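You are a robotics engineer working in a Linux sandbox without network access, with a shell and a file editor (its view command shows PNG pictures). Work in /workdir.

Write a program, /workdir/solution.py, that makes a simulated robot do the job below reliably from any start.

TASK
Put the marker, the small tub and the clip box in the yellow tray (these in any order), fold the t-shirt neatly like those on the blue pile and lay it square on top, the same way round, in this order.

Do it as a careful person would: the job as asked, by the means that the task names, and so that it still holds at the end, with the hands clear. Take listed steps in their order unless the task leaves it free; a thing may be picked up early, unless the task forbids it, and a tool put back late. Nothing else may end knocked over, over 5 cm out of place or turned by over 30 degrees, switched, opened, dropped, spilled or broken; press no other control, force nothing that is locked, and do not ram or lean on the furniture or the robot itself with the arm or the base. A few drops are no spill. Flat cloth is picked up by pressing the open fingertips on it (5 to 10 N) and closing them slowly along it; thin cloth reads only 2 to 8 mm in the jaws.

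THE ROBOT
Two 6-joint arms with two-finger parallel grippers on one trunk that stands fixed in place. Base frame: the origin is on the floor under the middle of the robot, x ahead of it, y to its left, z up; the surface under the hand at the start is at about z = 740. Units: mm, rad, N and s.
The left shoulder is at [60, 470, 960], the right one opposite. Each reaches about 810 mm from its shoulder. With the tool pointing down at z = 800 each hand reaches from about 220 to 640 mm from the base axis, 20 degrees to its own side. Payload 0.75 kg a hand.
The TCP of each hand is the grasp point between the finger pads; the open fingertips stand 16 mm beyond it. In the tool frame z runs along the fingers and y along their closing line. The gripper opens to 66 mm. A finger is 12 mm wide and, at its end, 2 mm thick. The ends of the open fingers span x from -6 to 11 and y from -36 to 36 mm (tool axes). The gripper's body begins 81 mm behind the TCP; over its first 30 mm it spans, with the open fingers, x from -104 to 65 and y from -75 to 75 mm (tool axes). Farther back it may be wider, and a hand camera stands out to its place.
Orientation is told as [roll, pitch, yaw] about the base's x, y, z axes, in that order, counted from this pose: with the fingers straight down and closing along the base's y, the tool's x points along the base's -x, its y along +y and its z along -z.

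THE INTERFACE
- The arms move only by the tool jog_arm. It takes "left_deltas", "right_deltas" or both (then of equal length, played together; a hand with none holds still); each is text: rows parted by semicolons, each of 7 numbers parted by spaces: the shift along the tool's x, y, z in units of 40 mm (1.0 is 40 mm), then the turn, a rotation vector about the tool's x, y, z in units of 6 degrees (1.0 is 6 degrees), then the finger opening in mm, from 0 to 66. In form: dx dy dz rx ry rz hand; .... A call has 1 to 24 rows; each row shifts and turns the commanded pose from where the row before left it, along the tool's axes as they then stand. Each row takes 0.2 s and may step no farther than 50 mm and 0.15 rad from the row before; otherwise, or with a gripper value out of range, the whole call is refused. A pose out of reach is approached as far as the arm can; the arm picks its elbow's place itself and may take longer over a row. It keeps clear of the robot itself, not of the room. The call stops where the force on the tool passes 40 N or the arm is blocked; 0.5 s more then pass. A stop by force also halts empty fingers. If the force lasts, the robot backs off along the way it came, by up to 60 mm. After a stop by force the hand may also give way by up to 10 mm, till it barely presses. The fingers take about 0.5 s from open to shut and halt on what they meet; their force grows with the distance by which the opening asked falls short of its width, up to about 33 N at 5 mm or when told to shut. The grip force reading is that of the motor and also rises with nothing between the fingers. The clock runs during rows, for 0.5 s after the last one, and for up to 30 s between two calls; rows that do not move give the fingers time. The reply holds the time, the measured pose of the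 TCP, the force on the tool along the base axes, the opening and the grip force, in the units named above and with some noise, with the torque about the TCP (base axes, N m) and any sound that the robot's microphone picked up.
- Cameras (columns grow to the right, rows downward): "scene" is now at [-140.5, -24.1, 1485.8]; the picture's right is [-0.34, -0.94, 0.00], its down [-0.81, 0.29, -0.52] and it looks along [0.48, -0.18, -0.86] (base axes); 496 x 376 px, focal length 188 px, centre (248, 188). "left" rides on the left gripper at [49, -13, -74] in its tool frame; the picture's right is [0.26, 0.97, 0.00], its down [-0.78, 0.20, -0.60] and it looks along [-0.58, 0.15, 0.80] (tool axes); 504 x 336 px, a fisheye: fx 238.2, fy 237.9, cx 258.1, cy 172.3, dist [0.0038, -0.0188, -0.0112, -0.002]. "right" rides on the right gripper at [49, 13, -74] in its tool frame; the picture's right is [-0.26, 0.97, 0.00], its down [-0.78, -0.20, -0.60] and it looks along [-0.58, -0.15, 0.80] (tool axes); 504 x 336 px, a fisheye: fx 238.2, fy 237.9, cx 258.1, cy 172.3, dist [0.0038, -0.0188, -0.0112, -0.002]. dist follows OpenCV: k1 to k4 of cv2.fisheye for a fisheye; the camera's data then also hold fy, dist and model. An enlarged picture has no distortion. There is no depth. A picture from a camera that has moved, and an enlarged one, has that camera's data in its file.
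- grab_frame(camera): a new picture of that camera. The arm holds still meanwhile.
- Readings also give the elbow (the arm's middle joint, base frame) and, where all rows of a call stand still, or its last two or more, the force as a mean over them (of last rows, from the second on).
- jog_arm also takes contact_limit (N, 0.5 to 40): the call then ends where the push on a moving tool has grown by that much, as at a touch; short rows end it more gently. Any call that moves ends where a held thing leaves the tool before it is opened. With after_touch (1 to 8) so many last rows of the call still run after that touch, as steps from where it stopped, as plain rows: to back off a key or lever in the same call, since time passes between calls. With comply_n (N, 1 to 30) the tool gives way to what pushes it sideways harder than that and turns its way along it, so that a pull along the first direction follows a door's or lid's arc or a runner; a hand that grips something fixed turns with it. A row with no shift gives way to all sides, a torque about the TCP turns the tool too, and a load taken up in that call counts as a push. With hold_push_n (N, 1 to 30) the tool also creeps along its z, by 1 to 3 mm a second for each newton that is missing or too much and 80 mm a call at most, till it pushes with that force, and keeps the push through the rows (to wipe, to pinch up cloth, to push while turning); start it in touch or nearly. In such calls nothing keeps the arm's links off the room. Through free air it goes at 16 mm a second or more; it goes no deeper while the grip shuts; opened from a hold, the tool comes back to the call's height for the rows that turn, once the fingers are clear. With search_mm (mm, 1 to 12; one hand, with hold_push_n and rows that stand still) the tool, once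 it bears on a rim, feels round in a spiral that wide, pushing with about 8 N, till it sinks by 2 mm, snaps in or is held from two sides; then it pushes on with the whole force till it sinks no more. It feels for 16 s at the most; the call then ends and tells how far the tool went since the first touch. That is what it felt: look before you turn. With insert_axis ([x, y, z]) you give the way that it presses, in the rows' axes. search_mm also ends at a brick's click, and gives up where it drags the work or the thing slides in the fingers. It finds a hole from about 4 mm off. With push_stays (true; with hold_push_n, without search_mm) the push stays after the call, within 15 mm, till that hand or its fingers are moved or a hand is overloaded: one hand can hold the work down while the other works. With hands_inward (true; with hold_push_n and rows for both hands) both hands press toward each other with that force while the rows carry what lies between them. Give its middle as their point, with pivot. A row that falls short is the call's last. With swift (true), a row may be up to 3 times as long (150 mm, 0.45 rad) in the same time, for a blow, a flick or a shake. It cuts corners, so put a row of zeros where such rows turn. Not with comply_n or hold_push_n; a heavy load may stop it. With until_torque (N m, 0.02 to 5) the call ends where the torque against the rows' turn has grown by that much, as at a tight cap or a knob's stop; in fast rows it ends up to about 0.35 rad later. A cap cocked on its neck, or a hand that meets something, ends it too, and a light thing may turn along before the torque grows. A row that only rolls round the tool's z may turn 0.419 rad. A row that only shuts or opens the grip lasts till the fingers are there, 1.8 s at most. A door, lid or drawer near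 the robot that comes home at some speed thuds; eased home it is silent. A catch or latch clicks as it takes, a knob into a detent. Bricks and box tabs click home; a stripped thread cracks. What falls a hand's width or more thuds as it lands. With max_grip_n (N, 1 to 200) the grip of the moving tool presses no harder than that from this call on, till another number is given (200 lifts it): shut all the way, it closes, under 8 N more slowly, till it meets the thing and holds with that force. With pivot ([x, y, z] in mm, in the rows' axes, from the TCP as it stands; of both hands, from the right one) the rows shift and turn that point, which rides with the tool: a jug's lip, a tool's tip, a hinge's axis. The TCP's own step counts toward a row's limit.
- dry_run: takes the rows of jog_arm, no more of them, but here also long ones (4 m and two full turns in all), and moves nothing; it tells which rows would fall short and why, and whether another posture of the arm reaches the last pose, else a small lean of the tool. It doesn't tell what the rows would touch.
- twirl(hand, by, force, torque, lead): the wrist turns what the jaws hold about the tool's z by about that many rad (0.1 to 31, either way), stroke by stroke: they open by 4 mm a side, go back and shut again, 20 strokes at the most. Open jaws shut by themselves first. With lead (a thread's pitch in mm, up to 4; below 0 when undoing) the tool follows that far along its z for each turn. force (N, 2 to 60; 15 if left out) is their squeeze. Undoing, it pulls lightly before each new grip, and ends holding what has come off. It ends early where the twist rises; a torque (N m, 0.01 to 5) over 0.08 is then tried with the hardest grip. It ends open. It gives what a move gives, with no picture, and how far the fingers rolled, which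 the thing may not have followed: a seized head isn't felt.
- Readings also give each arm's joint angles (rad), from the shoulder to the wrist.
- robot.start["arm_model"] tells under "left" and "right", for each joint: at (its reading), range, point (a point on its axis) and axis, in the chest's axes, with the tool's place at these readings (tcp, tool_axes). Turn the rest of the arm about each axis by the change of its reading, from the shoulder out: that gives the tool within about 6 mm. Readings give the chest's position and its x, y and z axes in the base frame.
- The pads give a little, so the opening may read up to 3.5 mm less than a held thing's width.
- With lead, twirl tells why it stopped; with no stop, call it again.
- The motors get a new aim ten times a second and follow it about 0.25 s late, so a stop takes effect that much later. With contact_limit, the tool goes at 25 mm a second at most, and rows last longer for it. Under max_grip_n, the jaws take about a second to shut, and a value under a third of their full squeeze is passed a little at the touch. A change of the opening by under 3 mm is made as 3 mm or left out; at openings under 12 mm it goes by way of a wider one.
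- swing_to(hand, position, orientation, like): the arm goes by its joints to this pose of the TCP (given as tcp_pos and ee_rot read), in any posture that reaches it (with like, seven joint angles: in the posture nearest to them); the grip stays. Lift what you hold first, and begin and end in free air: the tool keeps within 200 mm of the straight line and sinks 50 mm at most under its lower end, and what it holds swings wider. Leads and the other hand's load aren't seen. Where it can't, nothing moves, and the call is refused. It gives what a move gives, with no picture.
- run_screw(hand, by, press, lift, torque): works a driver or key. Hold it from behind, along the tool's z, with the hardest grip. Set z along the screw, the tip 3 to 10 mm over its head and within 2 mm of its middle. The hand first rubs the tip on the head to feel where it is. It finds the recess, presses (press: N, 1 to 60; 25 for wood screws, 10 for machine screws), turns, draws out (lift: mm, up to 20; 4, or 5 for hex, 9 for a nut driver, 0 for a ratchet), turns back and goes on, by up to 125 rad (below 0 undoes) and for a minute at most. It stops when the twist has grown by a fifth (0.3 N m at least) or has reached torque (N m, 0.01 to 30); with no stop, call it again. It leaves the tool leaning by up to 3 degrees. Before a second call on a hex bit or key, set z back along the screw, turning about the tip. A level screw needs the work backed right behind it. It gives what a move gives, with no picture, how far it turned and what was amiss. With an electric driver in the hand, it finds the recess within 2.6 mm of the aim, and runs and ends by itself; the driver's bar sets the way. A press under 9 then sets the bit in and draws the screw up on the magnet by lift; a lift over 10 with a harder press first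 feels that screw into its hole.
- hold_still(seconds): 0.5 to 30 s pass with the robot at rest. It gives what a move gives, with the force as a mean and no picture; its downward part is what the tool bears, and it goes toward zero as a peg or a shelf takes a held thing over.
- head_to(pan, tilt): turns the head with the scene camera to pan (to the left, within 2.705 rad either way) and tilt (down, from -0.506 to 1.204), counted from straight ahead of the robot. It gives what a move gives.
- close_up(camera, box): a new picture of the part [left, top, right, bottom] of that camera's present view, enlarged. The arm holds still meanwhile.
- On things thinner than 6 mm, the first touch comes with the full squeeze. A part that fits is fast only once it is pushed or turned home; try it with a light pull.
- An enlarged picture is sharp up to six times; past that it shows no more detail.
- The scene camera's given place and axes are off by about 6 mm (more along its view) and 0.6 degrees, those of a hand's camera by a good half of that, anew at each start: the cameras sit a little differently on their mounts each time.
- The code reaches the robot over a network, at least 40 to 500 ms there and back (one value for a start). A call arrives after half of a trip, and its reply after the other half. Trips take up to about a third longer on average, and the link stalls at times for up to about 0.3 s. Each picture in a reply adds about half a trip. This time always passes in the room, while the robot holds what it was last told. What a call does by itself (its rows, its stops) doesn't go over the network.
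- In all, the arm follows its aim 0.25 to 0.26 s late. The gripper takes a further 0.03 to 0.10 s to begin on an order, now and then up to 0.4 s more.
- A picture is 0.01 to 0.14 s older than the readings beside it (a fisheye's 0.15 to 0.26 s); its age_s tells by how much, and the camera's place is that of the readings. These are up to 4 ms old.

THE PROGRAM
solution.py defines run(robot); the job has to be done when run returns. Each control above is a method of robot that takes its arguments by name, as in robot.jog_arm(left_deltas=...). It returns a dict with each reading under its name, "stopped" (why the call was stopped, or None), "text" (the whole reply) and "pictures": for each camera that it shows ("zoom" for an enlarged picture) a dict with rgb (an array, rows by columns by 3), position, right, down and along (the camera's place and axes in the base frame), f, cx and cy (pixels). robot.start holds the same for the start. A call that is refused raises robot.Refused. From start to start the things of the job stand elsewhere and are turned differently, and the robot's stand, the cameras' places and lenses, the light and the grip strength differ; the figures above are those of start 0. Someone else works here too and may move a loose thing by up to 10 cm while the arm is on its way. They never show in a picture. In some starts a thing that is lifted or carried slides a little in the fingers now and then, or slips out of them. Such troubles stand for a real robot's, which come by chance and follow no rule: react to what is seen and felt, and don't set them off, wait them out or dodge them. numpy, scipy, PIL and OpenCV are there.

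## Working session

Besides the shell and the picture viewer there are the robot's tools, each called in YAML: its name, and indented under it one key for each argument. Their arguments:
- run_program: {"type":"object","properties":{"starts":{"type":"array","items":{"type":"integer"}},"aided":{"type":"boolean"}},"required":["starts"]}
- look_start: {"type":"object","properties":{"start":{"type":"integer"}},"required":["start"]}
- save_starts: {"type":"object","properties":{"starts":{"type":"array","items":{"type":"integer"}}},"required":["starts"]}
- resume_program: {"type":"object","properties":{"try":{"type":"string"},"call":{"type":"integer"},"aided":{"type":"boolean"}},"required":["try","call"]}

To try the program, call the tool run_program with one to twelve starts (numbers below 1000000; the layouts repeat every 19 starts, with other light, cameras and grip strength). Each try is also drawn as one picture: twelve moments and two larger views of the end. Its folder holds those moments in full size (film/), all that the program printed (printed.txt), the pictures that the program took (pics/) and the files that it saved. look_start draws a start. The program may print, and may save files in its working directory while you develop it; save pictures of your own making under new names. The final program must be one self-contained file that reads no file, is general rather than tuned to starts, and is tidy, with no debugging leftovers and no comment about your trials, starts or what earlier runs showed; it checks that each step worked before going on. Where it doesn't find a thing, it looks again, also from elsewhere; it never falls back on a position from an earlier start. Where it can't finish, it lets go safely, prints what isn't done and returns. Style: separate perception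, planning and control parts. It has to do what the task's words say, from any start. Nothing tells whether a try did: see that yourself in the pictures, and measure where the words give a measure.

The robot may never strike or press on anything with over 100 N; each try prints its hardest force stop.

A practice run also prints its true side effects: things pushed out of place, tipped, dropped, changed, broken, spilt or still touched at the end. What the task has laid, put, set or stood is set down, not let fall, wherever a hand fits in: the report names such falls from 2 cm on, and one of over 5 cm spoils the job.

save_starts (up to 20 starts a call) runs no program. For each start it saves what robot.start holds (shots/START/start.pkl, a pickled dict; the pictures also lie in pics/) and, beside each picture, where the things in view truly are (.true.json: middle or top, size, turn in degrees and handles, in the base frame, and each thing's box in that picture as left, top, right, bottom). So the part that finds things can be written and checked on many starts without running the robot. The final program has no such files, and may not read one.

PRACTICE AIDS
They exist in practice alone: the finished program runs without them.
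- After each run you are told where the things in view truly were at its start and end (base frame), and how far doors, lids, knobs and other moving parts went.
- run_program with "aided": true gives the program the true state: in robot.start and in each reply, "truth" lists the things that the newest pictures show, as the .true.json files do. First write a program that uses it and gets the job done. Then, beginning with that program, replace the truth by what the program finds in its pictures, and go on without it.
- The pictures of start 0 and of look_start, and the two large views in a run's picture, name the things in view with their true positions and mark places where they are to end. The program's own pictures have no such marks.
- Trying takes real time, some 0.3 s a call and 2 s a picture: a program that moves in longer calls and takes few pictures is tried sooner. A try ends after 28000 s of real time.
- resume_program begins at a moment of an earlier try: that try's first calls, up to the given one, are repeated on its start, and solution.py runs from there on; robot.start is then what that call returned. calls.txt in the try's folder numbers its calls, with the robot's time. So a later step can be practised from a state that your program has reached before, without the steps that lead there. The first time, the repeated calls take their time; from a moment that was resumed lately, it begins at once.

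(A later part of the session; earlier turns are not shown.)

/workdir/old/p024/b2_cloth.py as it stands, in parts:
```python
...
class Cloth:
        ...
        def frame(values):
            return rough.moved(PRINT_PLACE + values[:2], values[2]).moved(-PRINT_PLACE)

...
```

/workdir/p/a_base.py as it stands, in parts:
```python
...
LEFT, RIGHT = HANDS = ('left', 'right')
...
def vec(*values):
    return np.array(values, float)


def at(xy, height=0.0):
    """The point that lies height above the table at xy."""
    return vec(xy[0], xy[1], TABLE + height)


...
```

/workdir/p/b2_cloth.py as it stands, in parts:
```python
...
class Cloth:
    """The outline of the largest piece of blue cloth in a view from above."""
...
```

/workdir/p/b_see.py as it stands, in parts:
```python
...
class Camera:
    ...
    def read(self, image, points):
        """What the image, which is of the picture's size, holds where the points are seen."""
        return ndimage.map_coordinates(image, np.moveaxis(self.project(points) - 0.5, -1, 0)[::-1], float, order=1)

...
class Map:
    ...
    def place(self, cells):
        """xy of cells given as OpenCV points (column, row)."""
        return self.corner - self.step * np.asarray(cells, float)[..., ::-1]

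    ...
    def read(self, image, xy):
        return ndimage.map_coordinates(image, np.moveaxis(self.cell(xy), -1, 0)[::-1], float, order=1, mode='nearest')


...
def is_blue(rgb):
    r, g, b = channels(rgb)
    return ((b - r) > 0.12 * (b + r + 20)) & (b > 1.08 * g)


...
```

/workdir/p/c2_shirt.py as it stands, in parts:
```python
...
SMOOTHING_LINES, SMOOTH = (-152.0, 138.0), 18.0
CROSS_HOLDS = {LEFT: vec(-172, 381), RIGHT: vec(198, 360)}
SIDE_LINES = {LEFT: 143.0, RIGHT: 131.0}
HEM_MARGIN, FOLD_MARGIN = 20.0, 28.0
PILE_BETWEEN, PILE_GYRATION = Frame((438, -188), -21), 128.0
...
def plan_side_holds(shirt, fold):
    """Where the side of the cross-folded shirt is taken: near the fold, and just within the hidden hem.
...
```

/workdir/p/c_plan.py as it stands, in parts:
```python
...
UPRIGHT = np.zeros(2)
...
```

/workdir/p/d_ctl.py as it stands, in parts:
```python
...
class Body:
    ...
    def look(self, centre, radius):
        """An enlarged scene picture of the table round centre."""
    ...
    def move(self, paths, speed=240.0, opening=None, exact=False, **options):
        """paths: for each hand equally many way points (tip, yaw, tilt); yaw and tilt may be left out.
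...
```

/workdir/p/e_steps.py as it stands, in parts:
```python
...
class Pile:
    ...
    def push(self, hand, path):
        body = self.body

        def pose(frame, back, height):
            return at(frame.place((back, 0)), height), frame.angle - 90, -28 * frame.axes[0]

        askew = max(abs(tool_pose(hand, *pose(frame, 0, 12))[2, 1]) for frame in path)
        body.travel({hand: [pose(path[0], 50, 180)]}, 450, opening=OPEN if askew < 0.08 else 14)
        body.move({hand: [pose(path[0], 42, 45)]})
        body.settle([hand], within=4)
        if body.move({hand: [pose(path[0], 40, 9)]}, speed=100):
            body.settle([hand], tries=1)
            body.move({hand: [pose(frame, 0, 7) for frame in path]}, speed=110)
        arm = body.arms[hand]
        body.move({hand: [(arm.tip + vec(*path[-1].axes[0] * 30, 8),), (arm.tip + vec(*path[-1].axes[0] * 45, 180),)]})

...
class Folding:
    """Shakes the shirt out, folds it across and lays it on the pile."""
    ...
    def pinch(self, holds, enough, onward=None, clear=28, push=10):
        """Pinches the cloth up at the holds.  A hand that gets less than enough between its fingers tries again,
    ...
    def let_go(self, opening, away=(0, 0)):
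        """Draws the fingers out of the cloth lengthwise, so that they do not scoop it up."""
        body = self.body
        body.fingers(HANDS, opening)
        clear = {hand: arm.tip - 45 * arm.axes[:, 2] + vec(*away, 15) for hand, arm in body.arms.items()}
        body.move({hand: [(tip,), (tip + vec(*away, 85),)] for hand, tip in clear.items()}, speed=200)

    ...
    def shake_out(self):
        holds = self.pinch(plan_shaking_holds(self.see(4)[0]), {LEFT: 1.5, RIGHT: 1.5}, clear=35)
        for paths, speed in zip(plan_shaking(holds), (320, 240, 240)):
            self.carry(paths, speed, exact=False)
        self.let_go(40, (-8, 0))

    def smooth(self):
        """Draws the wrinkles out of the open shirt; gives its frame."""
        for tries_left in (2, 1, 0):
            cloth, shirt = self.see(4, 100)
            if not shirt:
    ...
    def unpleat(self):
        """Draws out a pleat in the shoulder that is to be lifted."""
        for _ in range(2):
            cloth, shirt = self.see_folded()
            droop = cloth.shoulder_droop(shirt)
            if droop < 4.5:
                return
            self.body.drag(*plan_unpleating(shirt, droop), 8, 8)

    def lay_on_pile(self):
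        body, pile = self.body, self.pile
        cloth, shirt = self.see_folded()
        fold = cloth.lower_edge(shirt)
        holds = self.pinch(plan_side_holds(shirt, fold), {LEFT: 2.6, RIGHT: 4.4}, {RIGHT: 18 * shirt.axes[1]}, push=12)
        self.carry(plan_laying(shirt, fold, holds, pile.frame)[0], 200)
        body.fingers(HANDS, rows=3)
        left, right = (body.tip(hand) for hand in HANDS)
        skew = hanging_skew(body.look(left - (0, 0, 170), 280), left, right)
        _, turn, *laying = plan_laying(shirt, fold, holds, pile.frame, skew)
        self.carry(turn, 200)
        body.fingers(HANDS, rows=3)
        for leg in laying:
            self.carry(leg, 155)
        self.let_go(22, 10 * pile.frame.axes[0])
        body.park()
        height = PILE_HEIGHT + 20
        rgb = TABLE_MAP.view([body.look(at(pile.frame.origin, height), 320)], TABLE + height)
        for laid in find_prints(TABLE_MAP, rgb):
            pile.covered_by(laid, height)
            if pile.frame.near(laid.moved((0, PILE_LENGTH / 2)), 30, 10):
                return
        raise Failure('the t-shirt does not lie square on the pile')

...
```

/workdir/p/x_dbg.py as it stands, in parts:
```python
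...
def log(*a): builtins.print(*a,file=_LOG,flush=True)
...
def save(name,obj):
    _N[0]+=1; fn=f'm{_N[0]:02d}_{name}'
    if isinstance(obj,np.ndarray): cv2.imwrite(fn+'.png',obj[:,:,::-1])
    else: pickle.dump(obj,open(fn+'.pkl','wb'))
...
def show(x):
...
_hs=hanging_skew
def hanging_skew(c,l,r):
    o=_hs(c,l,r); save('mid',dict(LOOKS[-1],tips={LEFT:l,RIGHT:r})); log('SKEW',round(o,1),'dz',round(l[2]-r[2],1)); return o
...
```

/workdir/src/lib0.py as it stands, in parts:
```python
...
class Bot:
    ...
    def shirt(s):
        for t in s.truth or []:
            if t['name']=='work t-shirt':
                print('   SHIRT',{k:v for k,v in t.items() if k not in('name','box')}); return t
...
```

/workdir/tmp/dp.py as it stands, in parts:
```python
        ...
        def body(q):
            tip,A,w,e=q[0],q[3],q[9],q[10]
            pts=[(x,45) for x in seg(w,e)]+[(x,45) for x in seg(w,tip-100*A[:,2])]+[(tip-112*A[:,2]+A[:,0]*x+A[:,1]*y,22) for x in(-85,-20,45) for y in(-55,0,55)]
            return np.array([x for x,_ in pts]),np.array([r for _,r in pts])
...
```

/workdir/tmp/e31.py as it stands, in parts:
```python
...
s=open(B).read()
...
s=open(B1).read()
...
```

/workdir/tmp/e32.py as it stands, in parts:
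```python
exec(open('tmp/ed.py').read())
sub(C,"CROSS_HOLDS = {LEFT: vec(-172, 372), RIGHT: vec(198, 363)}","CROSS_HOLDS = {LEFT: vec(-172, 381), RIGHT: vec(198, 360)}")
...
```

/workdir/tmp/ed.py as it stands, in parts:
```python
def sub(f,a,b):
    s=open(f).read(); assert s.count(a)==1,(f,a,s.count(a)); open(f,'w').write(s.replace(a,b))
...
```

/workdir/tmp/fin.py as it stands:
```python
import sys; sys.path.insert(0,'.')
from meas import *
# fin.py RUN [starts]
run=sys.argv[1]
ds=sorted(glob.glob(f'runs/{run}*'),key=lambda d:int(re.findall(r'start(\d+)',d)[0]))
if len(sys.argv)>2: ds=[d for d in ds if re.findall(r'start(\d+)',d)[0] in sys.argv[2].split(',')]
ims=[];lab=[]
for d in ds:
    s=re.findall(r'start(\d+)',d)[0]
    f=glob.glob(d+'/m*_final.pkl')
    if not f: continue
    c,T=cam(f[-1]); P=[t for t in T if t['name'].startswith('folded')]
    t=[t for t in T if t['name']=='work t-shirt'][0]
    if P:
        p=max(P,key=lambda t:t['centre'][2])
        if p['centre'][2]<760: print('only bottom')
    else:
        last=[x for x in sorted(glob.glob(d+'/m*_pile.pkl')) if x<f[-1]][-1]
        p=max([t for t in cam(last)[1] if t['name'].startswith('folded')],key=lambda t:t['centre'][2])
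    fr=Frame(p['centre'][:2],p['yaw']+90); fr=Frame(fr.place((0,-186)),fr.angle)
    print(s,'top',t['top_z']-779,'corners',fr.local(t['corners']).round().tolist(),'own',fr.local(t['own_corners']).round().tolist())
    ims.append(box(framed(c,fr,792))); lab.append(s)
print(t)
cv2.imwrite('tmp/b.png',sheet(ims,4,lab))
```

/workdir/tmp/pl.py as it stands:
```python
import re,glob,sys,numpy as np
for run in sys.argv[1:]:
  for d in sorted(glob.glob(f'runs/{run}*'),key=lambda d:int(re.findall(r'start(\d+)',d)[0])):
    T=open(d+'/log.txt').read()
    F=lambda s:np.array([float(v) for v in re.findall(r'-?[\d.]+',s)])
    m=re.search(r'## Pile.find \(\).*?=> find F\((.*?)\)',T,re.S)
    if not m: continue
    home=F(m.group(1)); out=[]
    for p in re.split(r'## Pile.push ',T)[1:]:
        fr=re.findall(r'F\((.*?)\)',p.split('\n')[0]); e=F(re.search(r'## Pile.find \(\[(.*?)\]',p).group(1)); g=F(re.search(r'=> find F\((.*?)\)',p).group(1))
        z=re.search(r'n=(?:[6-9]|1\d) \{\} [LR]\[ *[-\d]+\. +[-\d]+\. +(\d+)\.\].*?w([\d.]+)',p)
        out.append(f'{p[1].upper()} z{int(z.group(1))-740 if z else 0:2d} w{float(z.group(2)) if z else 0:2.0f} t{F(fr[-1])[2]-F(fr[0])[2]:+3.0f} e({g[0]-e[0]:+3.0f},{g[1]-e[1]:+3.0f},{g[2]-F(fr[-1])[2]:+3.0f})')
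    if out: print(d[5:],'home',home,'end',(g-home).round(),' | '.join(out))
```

```bash
cd /workdir && cat > tmp/e37.py <<'E'
exec(open('tmp/ed.py').read())
sub(C,"{LEFT: vec(-172, 381), RIGHT: vec(198, 360)}","{LEFT: vec(-172, 373), RIGHT: vec(198, 361)}")
sub(C,"HEM_MARGIN, FOLD_MARGIN = 20.0, 28.0","HEM_MARGIN, FOLD_MARGIN = 20.0, 17.0")
sub(E,"if droop < 4.5:","if droop < 11:")
sub(E,"pose(path[0], 40, 9)","pose(path[0], 40, 11)")
sub(E,"pose(frame, 0, 7) for frame","pose(frame, 0, 10) for frame")
sub(E,"""        holds = self.pinch(plan_side_holds(shirt, fold), {LEFT: 2.6, RIGHT: 4.4}, {RIGHT: 18 * shirt.axes[1]}, push=12)
""","""        inward = {LEFT: -8 * shirt.axes[1], RIGHT: 18 * shirt.axes[1]}
        holds = self.pinch(plan_side_holds(shirt, fold), {LEFT: 2.6, RIGHT: 4.4}, inward, push=12)
""")
sub(E,"""        self.let_go(40, (-8, 0))
""","""        self.let_go(40, (-8, 0))
        for hand in HANDS:
            tip, axes = self.body.pose(hand)
            if clings(self.body.look(tip, 150), tip, axes):
                self.body.move({hand: [(tip - (80, 0, 0), yaw, UPRIGHT) for yaw in (0, 70, -50)]})
""")
sub(B,"def hanging_skew(",'''def clings(camera, tip, axes):
    """Whether cloth hangs from the open fingertips, which the camera sees against the bare table."""
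    across, down = np.meshgrid(np.arange(-30.0, 31.0, 5.0), np.arange(0.0, 25.0, 8.0))
    return camera.read(is_blue(camera.rgb), tip + across[..., None] * axes[:, 1] - down[..., None] * vec(0, 0, 1)).mean() > 0.3


def hanging_skew(''')
E
python3 tmp/e37.py; cat > p/x_var.py <<'E'
_carry=Folding.carry
def carry(s,paths,speed,**k):
    _carry(s,paths,speed,**k)
    if speed==155: s.body.look(at(s.pile.frame.place((-40,100)),150),300); save('phang',LOOKS[-1]['cam']['rgb']); save('stage',dict(LOOKS[-1],pile=(s.pile.frame.origin,s.pile.frame.angle),tips={h:s.body.tip(h) for h in HANDS}))
Folding.carry=carry
_sd=Cloth.shoulder_droop
def sd(s,sh):
    o=_sd(s,sh); log('DROOP',round(o,1)); return o
Cloth.shoulder_droop=sd
_le=Cloth.lower_edge
def le(s,sh):
    o=_le(s,sh); log('EDGE',show(o)); return o
Cloth.lower_edge=le
_cl=clings
def clings(*a):
    o=_cl(*a); log('CLINGS',o); return o
E
./mk.sh a_base.py b_see.py b1_things.py b2_cloth.py c_plan.py c1_things.py c2_shirt.py d_ctl.py e_steps.py x_dbg.py x_var.py; timeout 500 python3 mock.py 7 2>&1 | tail -5
```

```text
push (F(438,-188;-21.0), F(562,-740;10.0), 82.0) -> F(421,-268;-3.1) contact [143.  62.]
push (F(421,-268;-3.1), F(562,-740;10.0), 1000) -> F(450,-429;23.8) contact [143.  46.]
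push (F(450,-429;23.8), F(562,-740;10.0), 1000) -> F(515,-582;21.9) contact [143.  -3.]
push (F(515,-582;21.9), F(562,-740;10.0), 1000) -> F(562,-740;11.4) contact [143. -18.]
7 ok 278
```

run_program:
  starts: [91,92,93,94,95,96,97,98,99,100,101,102]
  aided: true

```text
start 91: the program ran to its end; ended at 353 s after 260 calls; force stops 0; side effects: none; picture: runs/037_start91/film.png
truly, at the start (base frame, mm): marker middle [667.0, 120.0, 750.0], turned -59.0 degrees; yellow tray top [363.0, 238.0, 744.0], turned -92.0 degrees; small tub middle [506.0, 234.0, 763.0], turned -64.0 degrees; clip box middle [488.0, 55.0, 754.0], turned -92.0 degrees; work t-shirt middle [543.0, -171.0, 757.0], its own corners (two of the hem, then the upper outer ends) [[769.0, -450.0, 742.0], [291.0, -436.0, 742.0], [457.0, 14.0, 743.0], [637.0, -1.0, 741.0]], the middle of its top edge [566.0, -48.0, 776.0], 49% lying open; yellow tray middle [363.0, 238.0, 755.0], turned -92.0 degrees
truly, at the end (base frame, mm): marker middle [399.0, 246.0, 754.0], turned -95.0 degrees; yellow tray top [364.0, 240.0, 744.0], turned -92.0 degrees; small tub middle [338.0, 293.0, 767.0], turned -69.0 degrees; clip box middle [333.0, 197.0, 758.0], turned -92.0 degrees; work t-shirt middle [549.0, -737.0, 789.0], its own corners (two of the hem, then the upper outer ends) [[683.0, -719.0, 781.0], [664.0, -808.0, 781.0], [612.0, -714.0, 780.0], [601.0, -784.0, 784.0]], the middle of its top edge [734.0, -777.0, 781.0], 32% lying open; yellow tray middle [364.0, 240.0, 755.0], turned -92.0 degrees; folded blue t-shirt middle [574.0, -736.0, 769.0], turned -104.0 degrees; folded blue t-shirt middle [588.0, -735.0, 749.0], turned -106.0 degrees

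start 92: the program ran to its end; ended at 310 s after 257 calls; force stops 0; side effects: none; picture: runs/037_start92/film.png
truly, at the start (base frame, mm): marker middle [680.0, 153.0, 750.0], turned -58.0 degrees; yellow tray top [363.0, 206.0, 744.0], turned -96.0 degrees; small tub middle [499.0, 218.0, 763.0], turned -67.0 degrees; clip box middle [495.0, 97.0, 754.0], turned -103.0 degrees; work t-shirt middle [543.0, -171.0, 757.0], its own corners (two of the hem, then the upper outer ends) [[769.0, -449.0, 742.0], [292.0, -436.0, 742.0], [457.0, 14.0, 743.0], [637.0, 0.0, 741.0]], the middle of its top edge [566.0, -48.0, 776.0], 49% lying open; yellow tray middle [363.0, 206.0, 755.0], turned -96.0 degrees
truly, at the end (base frame, mm): marker middle [403.0, 205.0, 754.0], turned -99.0 degrees; yellow tray top [366.0, 206.0, 744.0], turned -96.0 degrees; small tub middle [342.0, 259.0, 767.0], turned -73.0 degrees; clip box middle [336.0, 163.0, 758.0], turned -95.0 degrees; work t-shirt middle [561.0, -741.0, 789.0], its own corners (two of the hem, then the upper outer ends) [[669.0, -645.0, 782.0], [692.0, -749.0, 781.0], [610.0, -689.0, 780.0], [638.0, -766.0, 786.0]], the middle of its top edge [737.0, -672.0, 781.0], 31% lying open; yellow tray middle [366.0, 206.0, 755.0], turned -96.0 degrees; folded blue t-shirt middle [577.0, -734.0, 769.0], turned -73.0 degrees; folded blue t-shirt middle [589.0, -730.0, 749.0], turned -75.0 degrees

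start 93: the program ran to its end; ended at 331 s after 255 calls; force stops 0; side effects: none; picture: runs/037_start93/film.png
truly, at the start (base frame, mm): marker middle [600.0, 191.0, 750.0], turned -98.0 degrees; yellow tray top [360.0, 190.0, 744.0], turned -93.0 degrees; small tub middle [500.0, 204.0, 763.0], turned -85.0 degrees; clip box middle [504.0, 103.0, 754.0], turned -138.0 degrees; work t-shirt middle [543.0, -171.0, 757.0], its own corners (two of the hem, then the upper outer ends) [[769.0, -449.0, 742.0], [292.0, -436.0, 742.0], [457.0, 14.0, 743.0], [637.0, 0.0, 741.0]], the middle of its top edge [566.0, -48.0, 776.0], 49% lying open; yellow tray middle [360.0, 190.0, 755.0], turned -93.0 degrees
truly, at the end (base frame, mm): marker middle [400.0, 190.0, 754.0], turned -91.0 degrees; yellow tray top [360.0, 188.0, 744.0], turned -92.0 degrees; small tub middle [338.0, 214.0, 767.0], turned -91.0 degrees; clip box middle [338.0, 144.0, 758.0], turned -92.0 degrees; work t-shirt middle [488.0, -706.0, 789.0], its own corners (two of the hem, then the upper outer ends) [[620.0, -625.0, 781.0], [613.0, -734.0, 781.0], [545.0, -664.0, 780.0], [558.0, -739.0, 787.0]], the middle of its top edge [675.0, -669.0, 781.0], 31% lying open; folded blue t-shirt middle [501.0, -701.0, 769.0], turned -83.0 degrees; folded blue t-shirt middle [516.0, -691.0, 749.0], turned -85.0 degrees; yellow tray middle [360.0, 188.0, 755.0], turned -92.0 degrees

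start 94: the program ran to its end; ended at 401 s after 267 calls; force stops 0; side effects: none; picture: runs/037_start94/film.png
truly, at the start (base frame, mm): marker middle [638.0, 176.0, 750.0], turned -93.0 degrees; yellow tray top [364.0, 160.0, 744.0], turned -82.0 degrees; small tub middle [515.0, 228.0, 763.0], turned -81.0 degrees; clip box middle [498.0, 129.0, 754.0], turned -105.0 degrees; work t-shirt middle [543.0, -171.0, 757.0], its own corners (two of the hem, then the upper outer ends) [[769.0, -449.0, 742.0], [292.0, -436.0, 742.0], [457.0, 14.0, 743.0], [637.0, 0.0, 741.0]], the middle of its top edge [566.0, -48.0, 776.0], 49% lying open; yellow tray middle [364.0, 160.0, 755.0], turned -82.0 degrees
truly, at the end (base frame, mm): marker middle [403.0, 166.0, 754.0], turned -83.0 degrees; yellow tray top [367.0, 157.0, 744.0], turned -82.0 degrees; small tub middle [336.0, 204.0, 767.0], turned -97.0 degrees; clip box middle [351.0, 106.0, 758.0], turned -82.0 degrees; work t-shirt middle [562.0, -726.0, 789.0], its own corners (two of the hem, then the upper outer ends) [[700.0, -658.0, 781.0], [688.0, -753.0, 781.0], [620.0, -678.0, 783.0], [624.0, -775.0, 789.0]], the middle of its top edge [748.0, -701.0, 781.0], 30% lying open; folded blue t-shirt middle [571.0, -720.0, 769.0], turned -86.0 degrees; yellow tray middle [367.0, 157.0, 755.0], turned -82.0 degrees; folded blue t-shirt middle [586.0, -717.0, 749.0], turned -88.0 degrees

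start 95: the program ran to its end; ended at 315 s after 276 calls; force stops 1, the hardest at 40 N; side effects: none; picture: runs/037_start95/film.png
truly, at the start (base frame, mm): marker middle [644.0, 165.0, 750.0], turned -50.0 degrees; yellow tray top [347.0, 167.0, 744.0], turned -89.0 degrees; small tub middle [491.0, 228.0, 763.0], turned -79.0 degrees; clip box middle [515.0, 84.0, 754.0], turned -105.0 degrees; work t-shirt middle [543.0, -171.0, 757.0], its own corners (two of the hem, then the upper outer ends) [[769.0, -449.0, 742.0], [292.0, -436.0, 742.0], [457.0, 14.0, 743.0], [637.0, 0.0, 741.0]], the middle of its top edge [566.0, -48.0, 776.0], 49% lying open; yellow tray middle [347.0, 167.0, 755.0], turned -89.0 degrees
truly, at the end (base frame, mm): marker middle [404.0, 176.0, 754.0], turned -89.0 degrees; yellow tray top [363.0, 169.0, 744.0], turned -86.0 degrees; small tub middle [333.0, 220.0, 767.0], turned -92.0 degrees; clip box middle [343.0, 117.0, 758.0], turned -86.0 degrees; work t-shirt middle [500.0, -739.0, 789.0], its own corners (two of the hem, then the upper outer ends) [[641.0, -671.0, 781.0], [622.0, -778.0, 781.0], [562.0, -703.0, 780.0], [563.0, -780.0, 791.0]], the middle of its top edge [687.0, -728.0, 781.0], 30% lying open; folded blue t-shirt middle [508.0, -733.0, 769.0], turned -91.0 degrees; yellow tray middle [363.0, 169.0, 755.0], turned -86.0 degrees; folded blue t-shirt middle [525.0, -732.0, 749.0], turned -93.0 degrees

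start 96: the program ran to its end; ended at 351 s after 285 calls; force stops 1, the hardest at 40 N; side effects: none; picture: runs/037_start96/film.png
truly, at the start (base frame, mm): marker middle [595.0, 174.0, 750.0], turned -111.0 degrees; yellow tray top [355.0, 155.0, 744.0], turned -85.0 degrees; small tub middle [504.0, 221.0, 763.0], turned -73.0 degrees; clip box middle [508.0, 70.0, 754.0], turned -90.0 degrees; work t-shirt middle [543.0, -171.0, 757.0], its own corners (two of the hem, then the upper outer ends) [[769.0, -450.0, 742.0], [291.0, -436.0, 742.0], [457.0, 14.0, 743.0], [637.0, -1.0, 741.0]], the middle of its top edge [566.0, -48.0, 776.0], 49% lying open; yellow tray middle [355.0, 155.0, 755.0], turned -85.0 degrees
truly, at the end (base frame, mm): marker middle [394.0, 153.0, 754.0], turned -85.0 degrees; yellow tray top [357.0, 151.0, 744.0], turned -85.0 degrees; small tub middle [324.0, 196.0, 767.0], turned -82.0 degrees; clip box middle [338.0, 102.0, 758.0], turned -84.0 degrees; work t-shirt middle [550.0, -751.0, 789.0], its own corners (two of the hem, then the upper outer ends) [[682.0, -650.0, 781.0], [654.0, -737.0, 783.0], [597.0, -693.0, 780.0], [630.0, -782.0, 789.0]], the middle of its top edge [734.0, -724.0, 781.0], 30% lying open; yellow tray middle [357.0, 151.0, 755.0], turned -85.0 degrees; folded blue t-shirt middle [563.0, -741.0, 769.0], turned -82.0 degrees; folded blue t-shirt middle [579.0, -733.0, 749.0], turned -83.0 degrees

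start 97: the program ran to its end; ended at 136 s after 125 calls; force stops 0; side effects: none; picture: runs/037_start97/film.png
truly, at the start (base frame, mm): marker middle [660.0, 171.0, 750.0], turned -77.0 degrees; yellow tray top [356.0, 161.0, 744.0], turned -94.0 degrees; small tub middle [513.0, 242.0, 763.0], turned -73.0 degrees; clip box middle [518.0, 136.0, 754.0], turned -93.0 degrees; work t-shirt middle [543.0, -171.0, 757.0], its own corners (two of the hem, then the upper outer ends) [[769.0, -449.0, 742.0], [292.0, -436.0, 742.0], [457.0, 14.0, 743.0], [637.0, 0.0, 741.0]], the middle of its top edge [566.0, -48.0, 776.0], 49% lying open; yellow tray middle [356.0, 161.0, 755.0], turned -94.0 degrees
truly, at the end (base frame, mm): marker middle [396.0, 158.0, 754.0], turned -96.0 degrees; yellow tray top [356.0, 161.0, 744.0], turned -94.0 degrees; small tub middle [337.0, 215.0, 767.0], turned -89.0 degrees; clip box middle [329.0, 113.0, 758.0], turned -93.0 degrees; work t-shirt middle [543.0, -171.0, 757.0], its own corners (two of the hem, then the upper outer ends) [[769.0, -449.0, 742.0], [292.0, -436.0, 742.0], [457.0, 14.0, 743.0], [637.0, 0.0, 741.0]], the middle of its top edge [566.0, -48.0, 776.0], 49% lying open; yellow tray middle [356.0, 161.0, 755.0], turned -94.0 degrees; folded blue t-shirt middle [550.0, -740.0, 769.0], turned -91.0 degrees; folded blue t-shirt middle [567.0, -739.0, 749.0], turned -94.0 degrees
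Not done: the three things are not all in the tray, and the t-shirt is not folded (the clip box is not to be seen).

start 98: the program ran to its end; ended at 346 s after 290 calls; force stops 0; side effects: none; picture: runs/037_start98/film.png
truly, at the start (base frame, mm): marker middle [569.0, 117.0, 750.0], turned -92.0 degrees; yellow tray top [346.0, 233.0, 744.0], turned -90.0 degrees; small tub middle [494.0, 239.0, 763.0], turned -80.0 degrees; clip box middle [497.0, 126.0, 754.0], turned -131.0 degrees; work t-shirt middle [543.0, -171.0, 757.0], its own corners (two of the hem, then the upper outer ends) [[769.0, -450.0, 742.0], [291.0, -436.0, 742.0], [457.0, 14.0, 743.0], [637.0, -1.0, 741.0]], the middle of its top edge [566.0, -48.0, 776.0], 49% lying open; yellow tray middle [346.0, 233.0, 755.0], turned -90.0 degrees
truly, at the end (base frame, mm): marker middle [392.0, 230.0, 754.0], turned -91.0 degrees; yellow tray top [349.0, 231.0, 744.0], turned -91.0 degrees; small tub middle [321.0, 290.0, 767.0], turned -87.0 degrees; clip box middle [327.0, 188.0, 758.0], turned -91.0 degrees; work t-shirt middle [553.0, -500.0, 763.0], its own corners (two of the hem, then the upper outer ends) [[579.0, -315.0, 742.0], [722.0, -563.0, 755.0], [706.0, -646.0, 780.0], [522.0, -281.0, 745.0]], the middle of its top edge [717.0, -444.0, 742.0], 37% lying open; yellow tray middle [349.0, 231.0, 755.0], turned -91.0 degrees; folded blue t-shirt middle [598.0, -730.0, 769.0], turned -76.0 degrees; folded blue t-shirt middle [611.0, -720.0, 749.0], turned -78.0 degrees
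Not done: the t-shirt is not folded neatly on the pile (the hands were stopped with the t-shirt).

start 99: the program ran to its end; ended at 397 s after 261 calls; force stops 0; side effects: none; picture: runs/037_start99/film.png
truly, at the start (base frame, mm): marker middle [609.0, 145.0, 750.0], turned -73.0 degrees; yellow tray top [362.0, 210.0, 744.0], turned -90.0 degrees; small tub middle [505.0, 238.0, 763.0], turned -73.0 degrees; clip box middle [497.0, 127.0, 754.0], turned -101.0 degrees; work t-shirt middle [543.0, -171.0, 757.0], its own corners (two of the hem, then the upper outer ends) [[769.0, -450.0, 742.0], [291.0, -436.0, 742.0], [457.0, 14.0, 743.0], [637.0, -1.0, 741.0]], the middle of its top edge [566.0, -48.0, 776.0], 49% lying open; yellow tray middle [362.0, 210.0, 755.0], turned -90.0 degrees
truly, at the end (base frame, mm): marker middle [400.0, 212.0, 754.0], turned -91.0 degrees; yellow tray top [365.0, 211.0, 744.0], turned -90.0 degrees; small tub middle [336.0, 266.0, 767.0], turned -82.0 degrees; clip box middle [342.0, 164.0, 758.0], turned -88.0 degrees; work t-shirt middle [527.0, -751.0, 792.0], its own corners (two of the hem, then the upper outer ends) [[636.0, -704.0, 783.0], [601.0, -763.0, 784.0], [577.0, -699.0, 780.0], [629.0, -732.0, 783.0]], the middle of its top edge [721.0, -708.0, 781.0], 32% lying open; yellow tray middle [365.0, 211.0, 755.0], turned -90.0 degrees; folded blue t-shirt middle [556.0, -729.0, 769.0], turned -79.0 degrees; folded blue t-shirt middle [571.0, -724.0, 749.0], turned -80.0 degrees

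start 100: the program ran to its end; ended at 340 s after 298 calls; force stops 2, the hardest at 40 N; side effects: none; picture: runs/037_start100/film.png
truly, at the start (base frame, mm): marker middle [654.0, 100.0, 750.0], turned -79.0 degrees; yellow tray top [372.0, 147.0, 744.0], turned -89.0 degrees; small tub middle [512.0, 208.0, 763.0], turned -58.0 degrees; clip box middle [518.0, 118.0, 754.0], turned -90.0 degrees; work t-shirt middle [543.0, -171.0, 757.0], its own corners (two of the hem, then the upper outer ends) [[769.0, -450.0, 742.0], [291.0, -436.0, 742.0], [457.0, 14.0, 743.0], [637.0, -1.0, 741.0]], the middle of its top edge [566.0, -48.0, 776.0], 49% lying open; yellow tray middle [372.0, 147.0, 755.0], turned -89.0 degrees
truly, at the end (base frame, mm): marker middle [408.0, 159.0, 754.0], turned -90.0 degrees; yellow tray top [368.0, 153.0, 744.0], turned -89.0 degrees; small tub middle [339.0, 204.0, 767.0], turned -72.0 degrees; clip box middle [349.0, 107.0, 758.0], turned -88.0 degrees; work t-shirt middle [545.0, -706.0, 790.0], its own corners (two of the hem, then the upper outer ends) [[674.0, -671.0, 782.0], [674.0, -768.0, 785.0], [629.0, -678.0, 780.0], [598.0, -763.0, 788.0]], the middle of its top edge [730.0, -727.0, 781.0], 30% lying open; folded blue t-shirt middle [549.0, -706.0, 769.0], turned -100.0 degrees; folded blue t-shirt middle [564.0, -709.0, 749.0], turned -102.0 degrees; yellow tray middle [368.0, 153.0, 755.0], turned -89.0 degrees

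start 101: the program ran to its end; ended at 373 s after 274 calls; force stops 0; side effects: none; picture: runs/037_start101/film.png
truly, at the start (base frame, mm): marker middle [624.0, 192.0, 750.0], turned -71.0 degrees; yellow tray top [365.0, 190.0, 744.0], turned -90.0 degrees; small tub middle [505.0, 253.0, 763.0], turned -78.0 degrees; clip box middle [510.0, 139.0, 754.0], turned -102.0 degrees; work t-shirt middle [543.0, -171.0, 757.0], its own corners (two of the hem, then the upper outer ends) [[769.0, -450.0, 742.0], [291.0, -436.0, 742.0], [457.0, 14.0, 743.0], [637.0, -1.0, 741.0]], the middle of its top edge [566.0, -48.0, 776.0], 49% lying open; yellow tray middle [365.0, 190.0, 755.0], turned -90.0 degrees
truly, at the end (base frame, mm): marker middle [405.0, 185.0, 754.0], turned -90.0 degrees; yellow tray top [365.0, 188.0, 744.0], turned -90.0 degrees; small tub middle [339.0, 239.0, 767.0], turned -91.0 degrees; clip box middle [341.0, 142.0, 758.0], turned -89.0 degrees; work t-shirt middle [579.0, -764.0, 789.0], its own corners (two of the hem, then the upper outer ends) [[683.0, -675.0, 783.0], [696.0, -759.0, 782.0], [632.0, -708.0, 780.0], [641.0, -801.0, 789.0]], the middle of its top edge [761.0, -691.0, 781.0], 31% lying open; yellow tray middle [365.0, 188.0, 755.0], turned -90.0 degrees; folded blue t-shirt middle [592.0, -753.0, 769.0], turned -74.0 degrees; folded blue t-shirt middle [605.0, -749.0, 749.0], turned -76.0 degrees

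start 102: the program ran to its end; ended at 340 s after 260 calls; force stops 0; side effects: none; picture: runs/037_start102/film.png
truly, at the start (base frame, mm): marker middle [575.0, 169.0, 750.0], turned -88.0 degrees; yellow tray top [344.0, 221.0, 744.0], turned -91.0 degrees; small tub middle [502.0, 232.0, 763.0], turned -48.0 degrees; clip box middle [497.0, 105.0, 754.0], turned -74.0 degrees; work t-shirt middle [543.0, -171.0, 757.0], its own corners (two of the hem, then the upper outer ends) [[769.0, -450.0, 742.0], [291.0, -436.0, 742.0], [457.0, 14.0, 743.0], [637.0, -1.0, 741.0]], the middle of its top edge [566.0, -48.0, 776.0], 49% lying open; yellow tray middle [344.0, 221.0, 755.0], turned -91.0 degrees
truly, at the end (base frame, mm): marker middle [377.0, 222.0, 754.0], turned -90.0 degrees; yellow tray top [339.0, 221.0, 744.0], turned -90.0 degrees; small tub middle [310.0, 275.0, 767.0], turned -55.0 degrees; clip box middle [316.0, 177.0, 758.0], turned -89.0 degrees; work t-shirt middle [522.0, -763.0, 790.0], its own corners (two of the hem, then the upper outer ends) [[665.0, -689.0, 782.0], [612.0, -762.0, 789.0], [592.0, -718.0, 780.0], [583.0, -808.0, 790.0]], the middle of its top edge [717.0, -766.0, 781.0], 31% lying open; yellow tray middle [339.0, 221.0, 755.0], turned -90.0 degrees; folded blue t-shirt middle [539.0, -758.0, 769.0], turned -93.0 degrees; folded blue t-shirt middle [555.0, -765.0, 749.0], turned -96.0 degrees
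```

```bash
cd /workdir; mkdir -p old/p037 && cp p/*.py old/p037/; python3 tmp/fin.py 037 | cut -c1-200 | head -12; for d in runs/037_*; do echo $(basename $d) $(grep -E "DROOP|SKEW|CLINGS True|!!" $d/log.txt | tr '\n' ' ') "|" $(grep EDGE $d/log.txt | tail -1) $(grep -c "force" $d/log.txt) $(cat $d/printed.txt); done; python3 tmp/pl.py 037 | tail -14
```

```text
91 top 45.0 corners [[-147.0, 374.0], [-159.0, 44.0], [143.0, 38.0], [145.0, 377.0]] own [[43.0, 85.0], [-48.0, 82.0], [31.0, 155.0], [-40.0, 149.0]]
92 top 41.0 corners [[-146.0, 362.0], [-145.0, 32.0], [149.0, 28.0], [141.0, 370.0]] own [[57.0, 71.0], [-48.0, 81.0], [33.0, 141.0], [-49.0, 137.0]]
93 top 41.0 corners [[-140.0, 368.0], [-152.0, 30.0], [153.0, 34.0], [139.0, 361.0]] own [[60.0, 58.0], [-47.0, 79.0], [31.0, 138.0], [-45.0, 134.0]]
94 top 47.0 corners [[-141.0, 356.0], [-146.0, 29.0], [138.0, 19.0], [142.0, 356.0]] own [[56.0, 53.0], [-38.0, 72.0], [41.0, 134.0], [-57.0, 138.0]]
95 top 49.0 corners [[-135.0, 353.0], [-145.0, 24.0], [152.0, 22.0], [145.0, 355.0]] own [[69.0, 53.0], [-38.0, 71.0], [36.0, 132.0], [-41.0, 130.0]]
96 top 38.0 corners [[-138.0, 374.0], [-149.0, 31.0], [149.0, 31.0], [136.0, 357.0]] own [[76.0, 55.0], [-6.0, 95.0], [46.0, 145.0], [-47.0, 125.0]]
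99 top 59.0 corners [[-143.0, 371.0], [-148.0, 38.0], [108.0, 20.0], [147.0, 366.0]] own [[20.0, 101.0], [-34.0, 146.0], [34.0, 158.0], [-8.0, 113.0]]
100 top 40.0 corners [[-135.0, 348.0], [-140.0, 20.0], [154.0, 30.0], [141.0, 357.0]] own [[56.0, 68.0], [-39.0, 53.0], [41.0, 112.0], [-48.0, 128.0]]
101 top 39.0 corners [[-152.0, 368.0], [-143.0, 27.0], [136.0, 26.0], [145.0, 366.0]] own [[50.0, 77.0], [-35.0, 88.0], [32.0, 135.0], [-60.0, 154.0]]
102 top 34.0 corners [[-137.0, 377.0], [-145.0, 21.0], [145.0, 29.0], [140.0, 362.0]] own [[75.0, 63.0], [0.0, 112.0], [43.0, 135.0], [-47.0, 139.0]]
{'name': 'work t-shirt', 'centre': [426.0, -200.0, 790.0], 'corners': [[218.0, -267.0, 799.0], [552.0, -391.0, 789.0], [639.0, -114.0, 798.0], [322.0, -10.0, 795.0]], 'top_z': 813.0, 'own_corners': [[
037_start100 DROOP -0.3 SKEW -1.8 dz -10.2 | EDGE 382.5 379 386 2
037_start101 DROOP 4.7 SKEW -0.5 dz -3.7 | EDGE 372.0 368 376 0
037_start102 DROOP 4.0 SKEW 3.2 dz -3.8 | EDGE 385.2 387 383 0
037_start91 DROOP 2.3 SKEW 0.6 dz -8.0 | EDGE 379.0 375 383 0
037_start92 DROOP -1.0 SKEW 2.9 dz -10.8 | EDGE 380.1 379 381 0
037_start93 DROOP -2.3 SKEW -9.9 dz -9.9 | EDGE 379.0 380 378 0
037_start94 DROOP 2.0 SKEW 1.5 dz -13.3 | EDGE 376.0 376 376 0
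037_start95 DROOP 1.3 SKEW 1.8 dz -11.2 | EDGE 377.7 380 376 1
037_start96 DROOP -0.7 SKEW -0.7 dz -11.3 | EDGE 376.0 382 370 1
037_start97 !! Tidying find Failure('the clip box is not to be seen') !! Tidying fill Failure('the clip box is not to be seen') | 0 Not done: the three things are not all in the tray, and the t-shirt is not folded (the clip box is not to be seen).
037_start98 CLINGS True DROOP 29.3 DROOP 13.0 SKEW -19.1 dz -12.7 !! Folding lay_on_pile Mishap('the hands were stopped with the t-shirt') | EDGE 374.0 366 382 0 Not done: the t-shirt is not folded neatly on the pile (the hands were stopped with the t-shirt).
037_start99 DROOP 7.0 SKEW -4.1 dz 1.3 | EDGE 371.8 372 371 0
037_start91 home [ 578.  -744.   -11.2] end [-6.  9. -3.] L z18 w66 t+20 e(+14, +6, +1) | R z 7 w66 t+30 e( -1, -4, +2) | R z 6 w66 t-12 e( -0, +5, +3) | R z 7 w14 t-32 e( -8,+10, -5)
037_start92 home [ 577.  -738.    15.9] end [-3.  4.  1.] L z 7 w66 t+16 e( -0, -2, +2) | R z 5 w66 t+26 e( +1, -2, +1) | R z 6 w14 t -1 e( +1, -1, +0) | R z10 w14 t -7 e( -3, +4, +0)
037_start93 home [ 493. -705.    7.] end [3. 4. 1.] L z14 w66 t+13 e( +9, +3, +5) | R z 6 w66 t+13 e( -4, -4, +2) | R z 5 w66 t -1 e( +3, +0, +3) | R z 9 w66 t -9 e( -1, +3, +2)
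037_start94 home [ 567.  -731.     1.3] end [-1. 10.  4.] L z 4 w66 t+18 e( -4, -1, +4) | R z 7 w66 t+25 e( -0, -3, +3) | R z 8 w66 t-10 e( -2, +5, +3) | R z 9 w66 t-21 e( -2,+11, +4)
037_start95 home [ 505.  -746.    -4.3] end [-1.  9.  2.] L z 6 w66 t+18 e( +9,+46, -7) | R z 6 w66 t+34 e( -1, +2, +0) | R z 6 w66 t -4 e( +0, +2, -0) | R z16 w66 t-18 e( +0, +9, +0)
037_start96 home [ 566.  -749.     6.7] end [-1.  3.  4.] L z 6 w66 t+17 e( -2, +1, +3) | R z 6 w66 t+24 e( -4, +2, +1) | R z 7 w66 t -3 e(-32,+78, +5) | R z10 w66 t -9 e( -2, +2, +2) | R z 9 w66 t-12 e( -2, +3, +2)
037_start98 home [ 591.  -719.     9.5] end [  8. -26.   4.] L z 8 w66 t+16 e( +8,-24, +2) | R z10 w14 t+32 e(+36, -1, +6) | R z12 w65 t-22 e( -3,-25, -3) | R z12 w65 t +1 e(+13,-24, +2)
037_start99 home [ 557.  -733.     8.4] end [ 0. -2.  2.] L z 8 w66 t+18 e( -0, +8, +1) | R z 5 w66 t+25 e( -6, +1, +0) | R z 6 w14 t -1 e( +3, -8, -0) | R z 9 w66 t-12 e( +1, -2, +1)
037_start100 home [ 544.  -707.   -13.7] end [7. 0. 5.] L z 8 w66 t+21 e( +1,+43, -7) | R z 6 w66 t+35 e( -2, -7, +5) | R z 5 w66 t-16 e( +2, -0, +4) | R z 7 w66 t-33 e( +1, +2, +4)
037_start101 home [ 593.  -760.    12.7] end [-3.  6.  3.] L z 9 w66 t+16 e( -1, -4, +2) | R z 7 w66 t+28 e( -1, -2, +2) | R z 7 w14 t -4 e( -1, +1, +0) | R z10 w66 t-10 e( -2, +6, +2)
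037_start102 home [ 535.  -759.    -6.7] end [5. 1. 6.] L z 6 w66 t+16 e( -2, -1, +3) | R z 5 w66 t+24 e( -3, -4, +1) | R z12 w66 t -8 e( +0, +2, +2) | R z 6 w66 t-24 e( +4, +2, +4)
```

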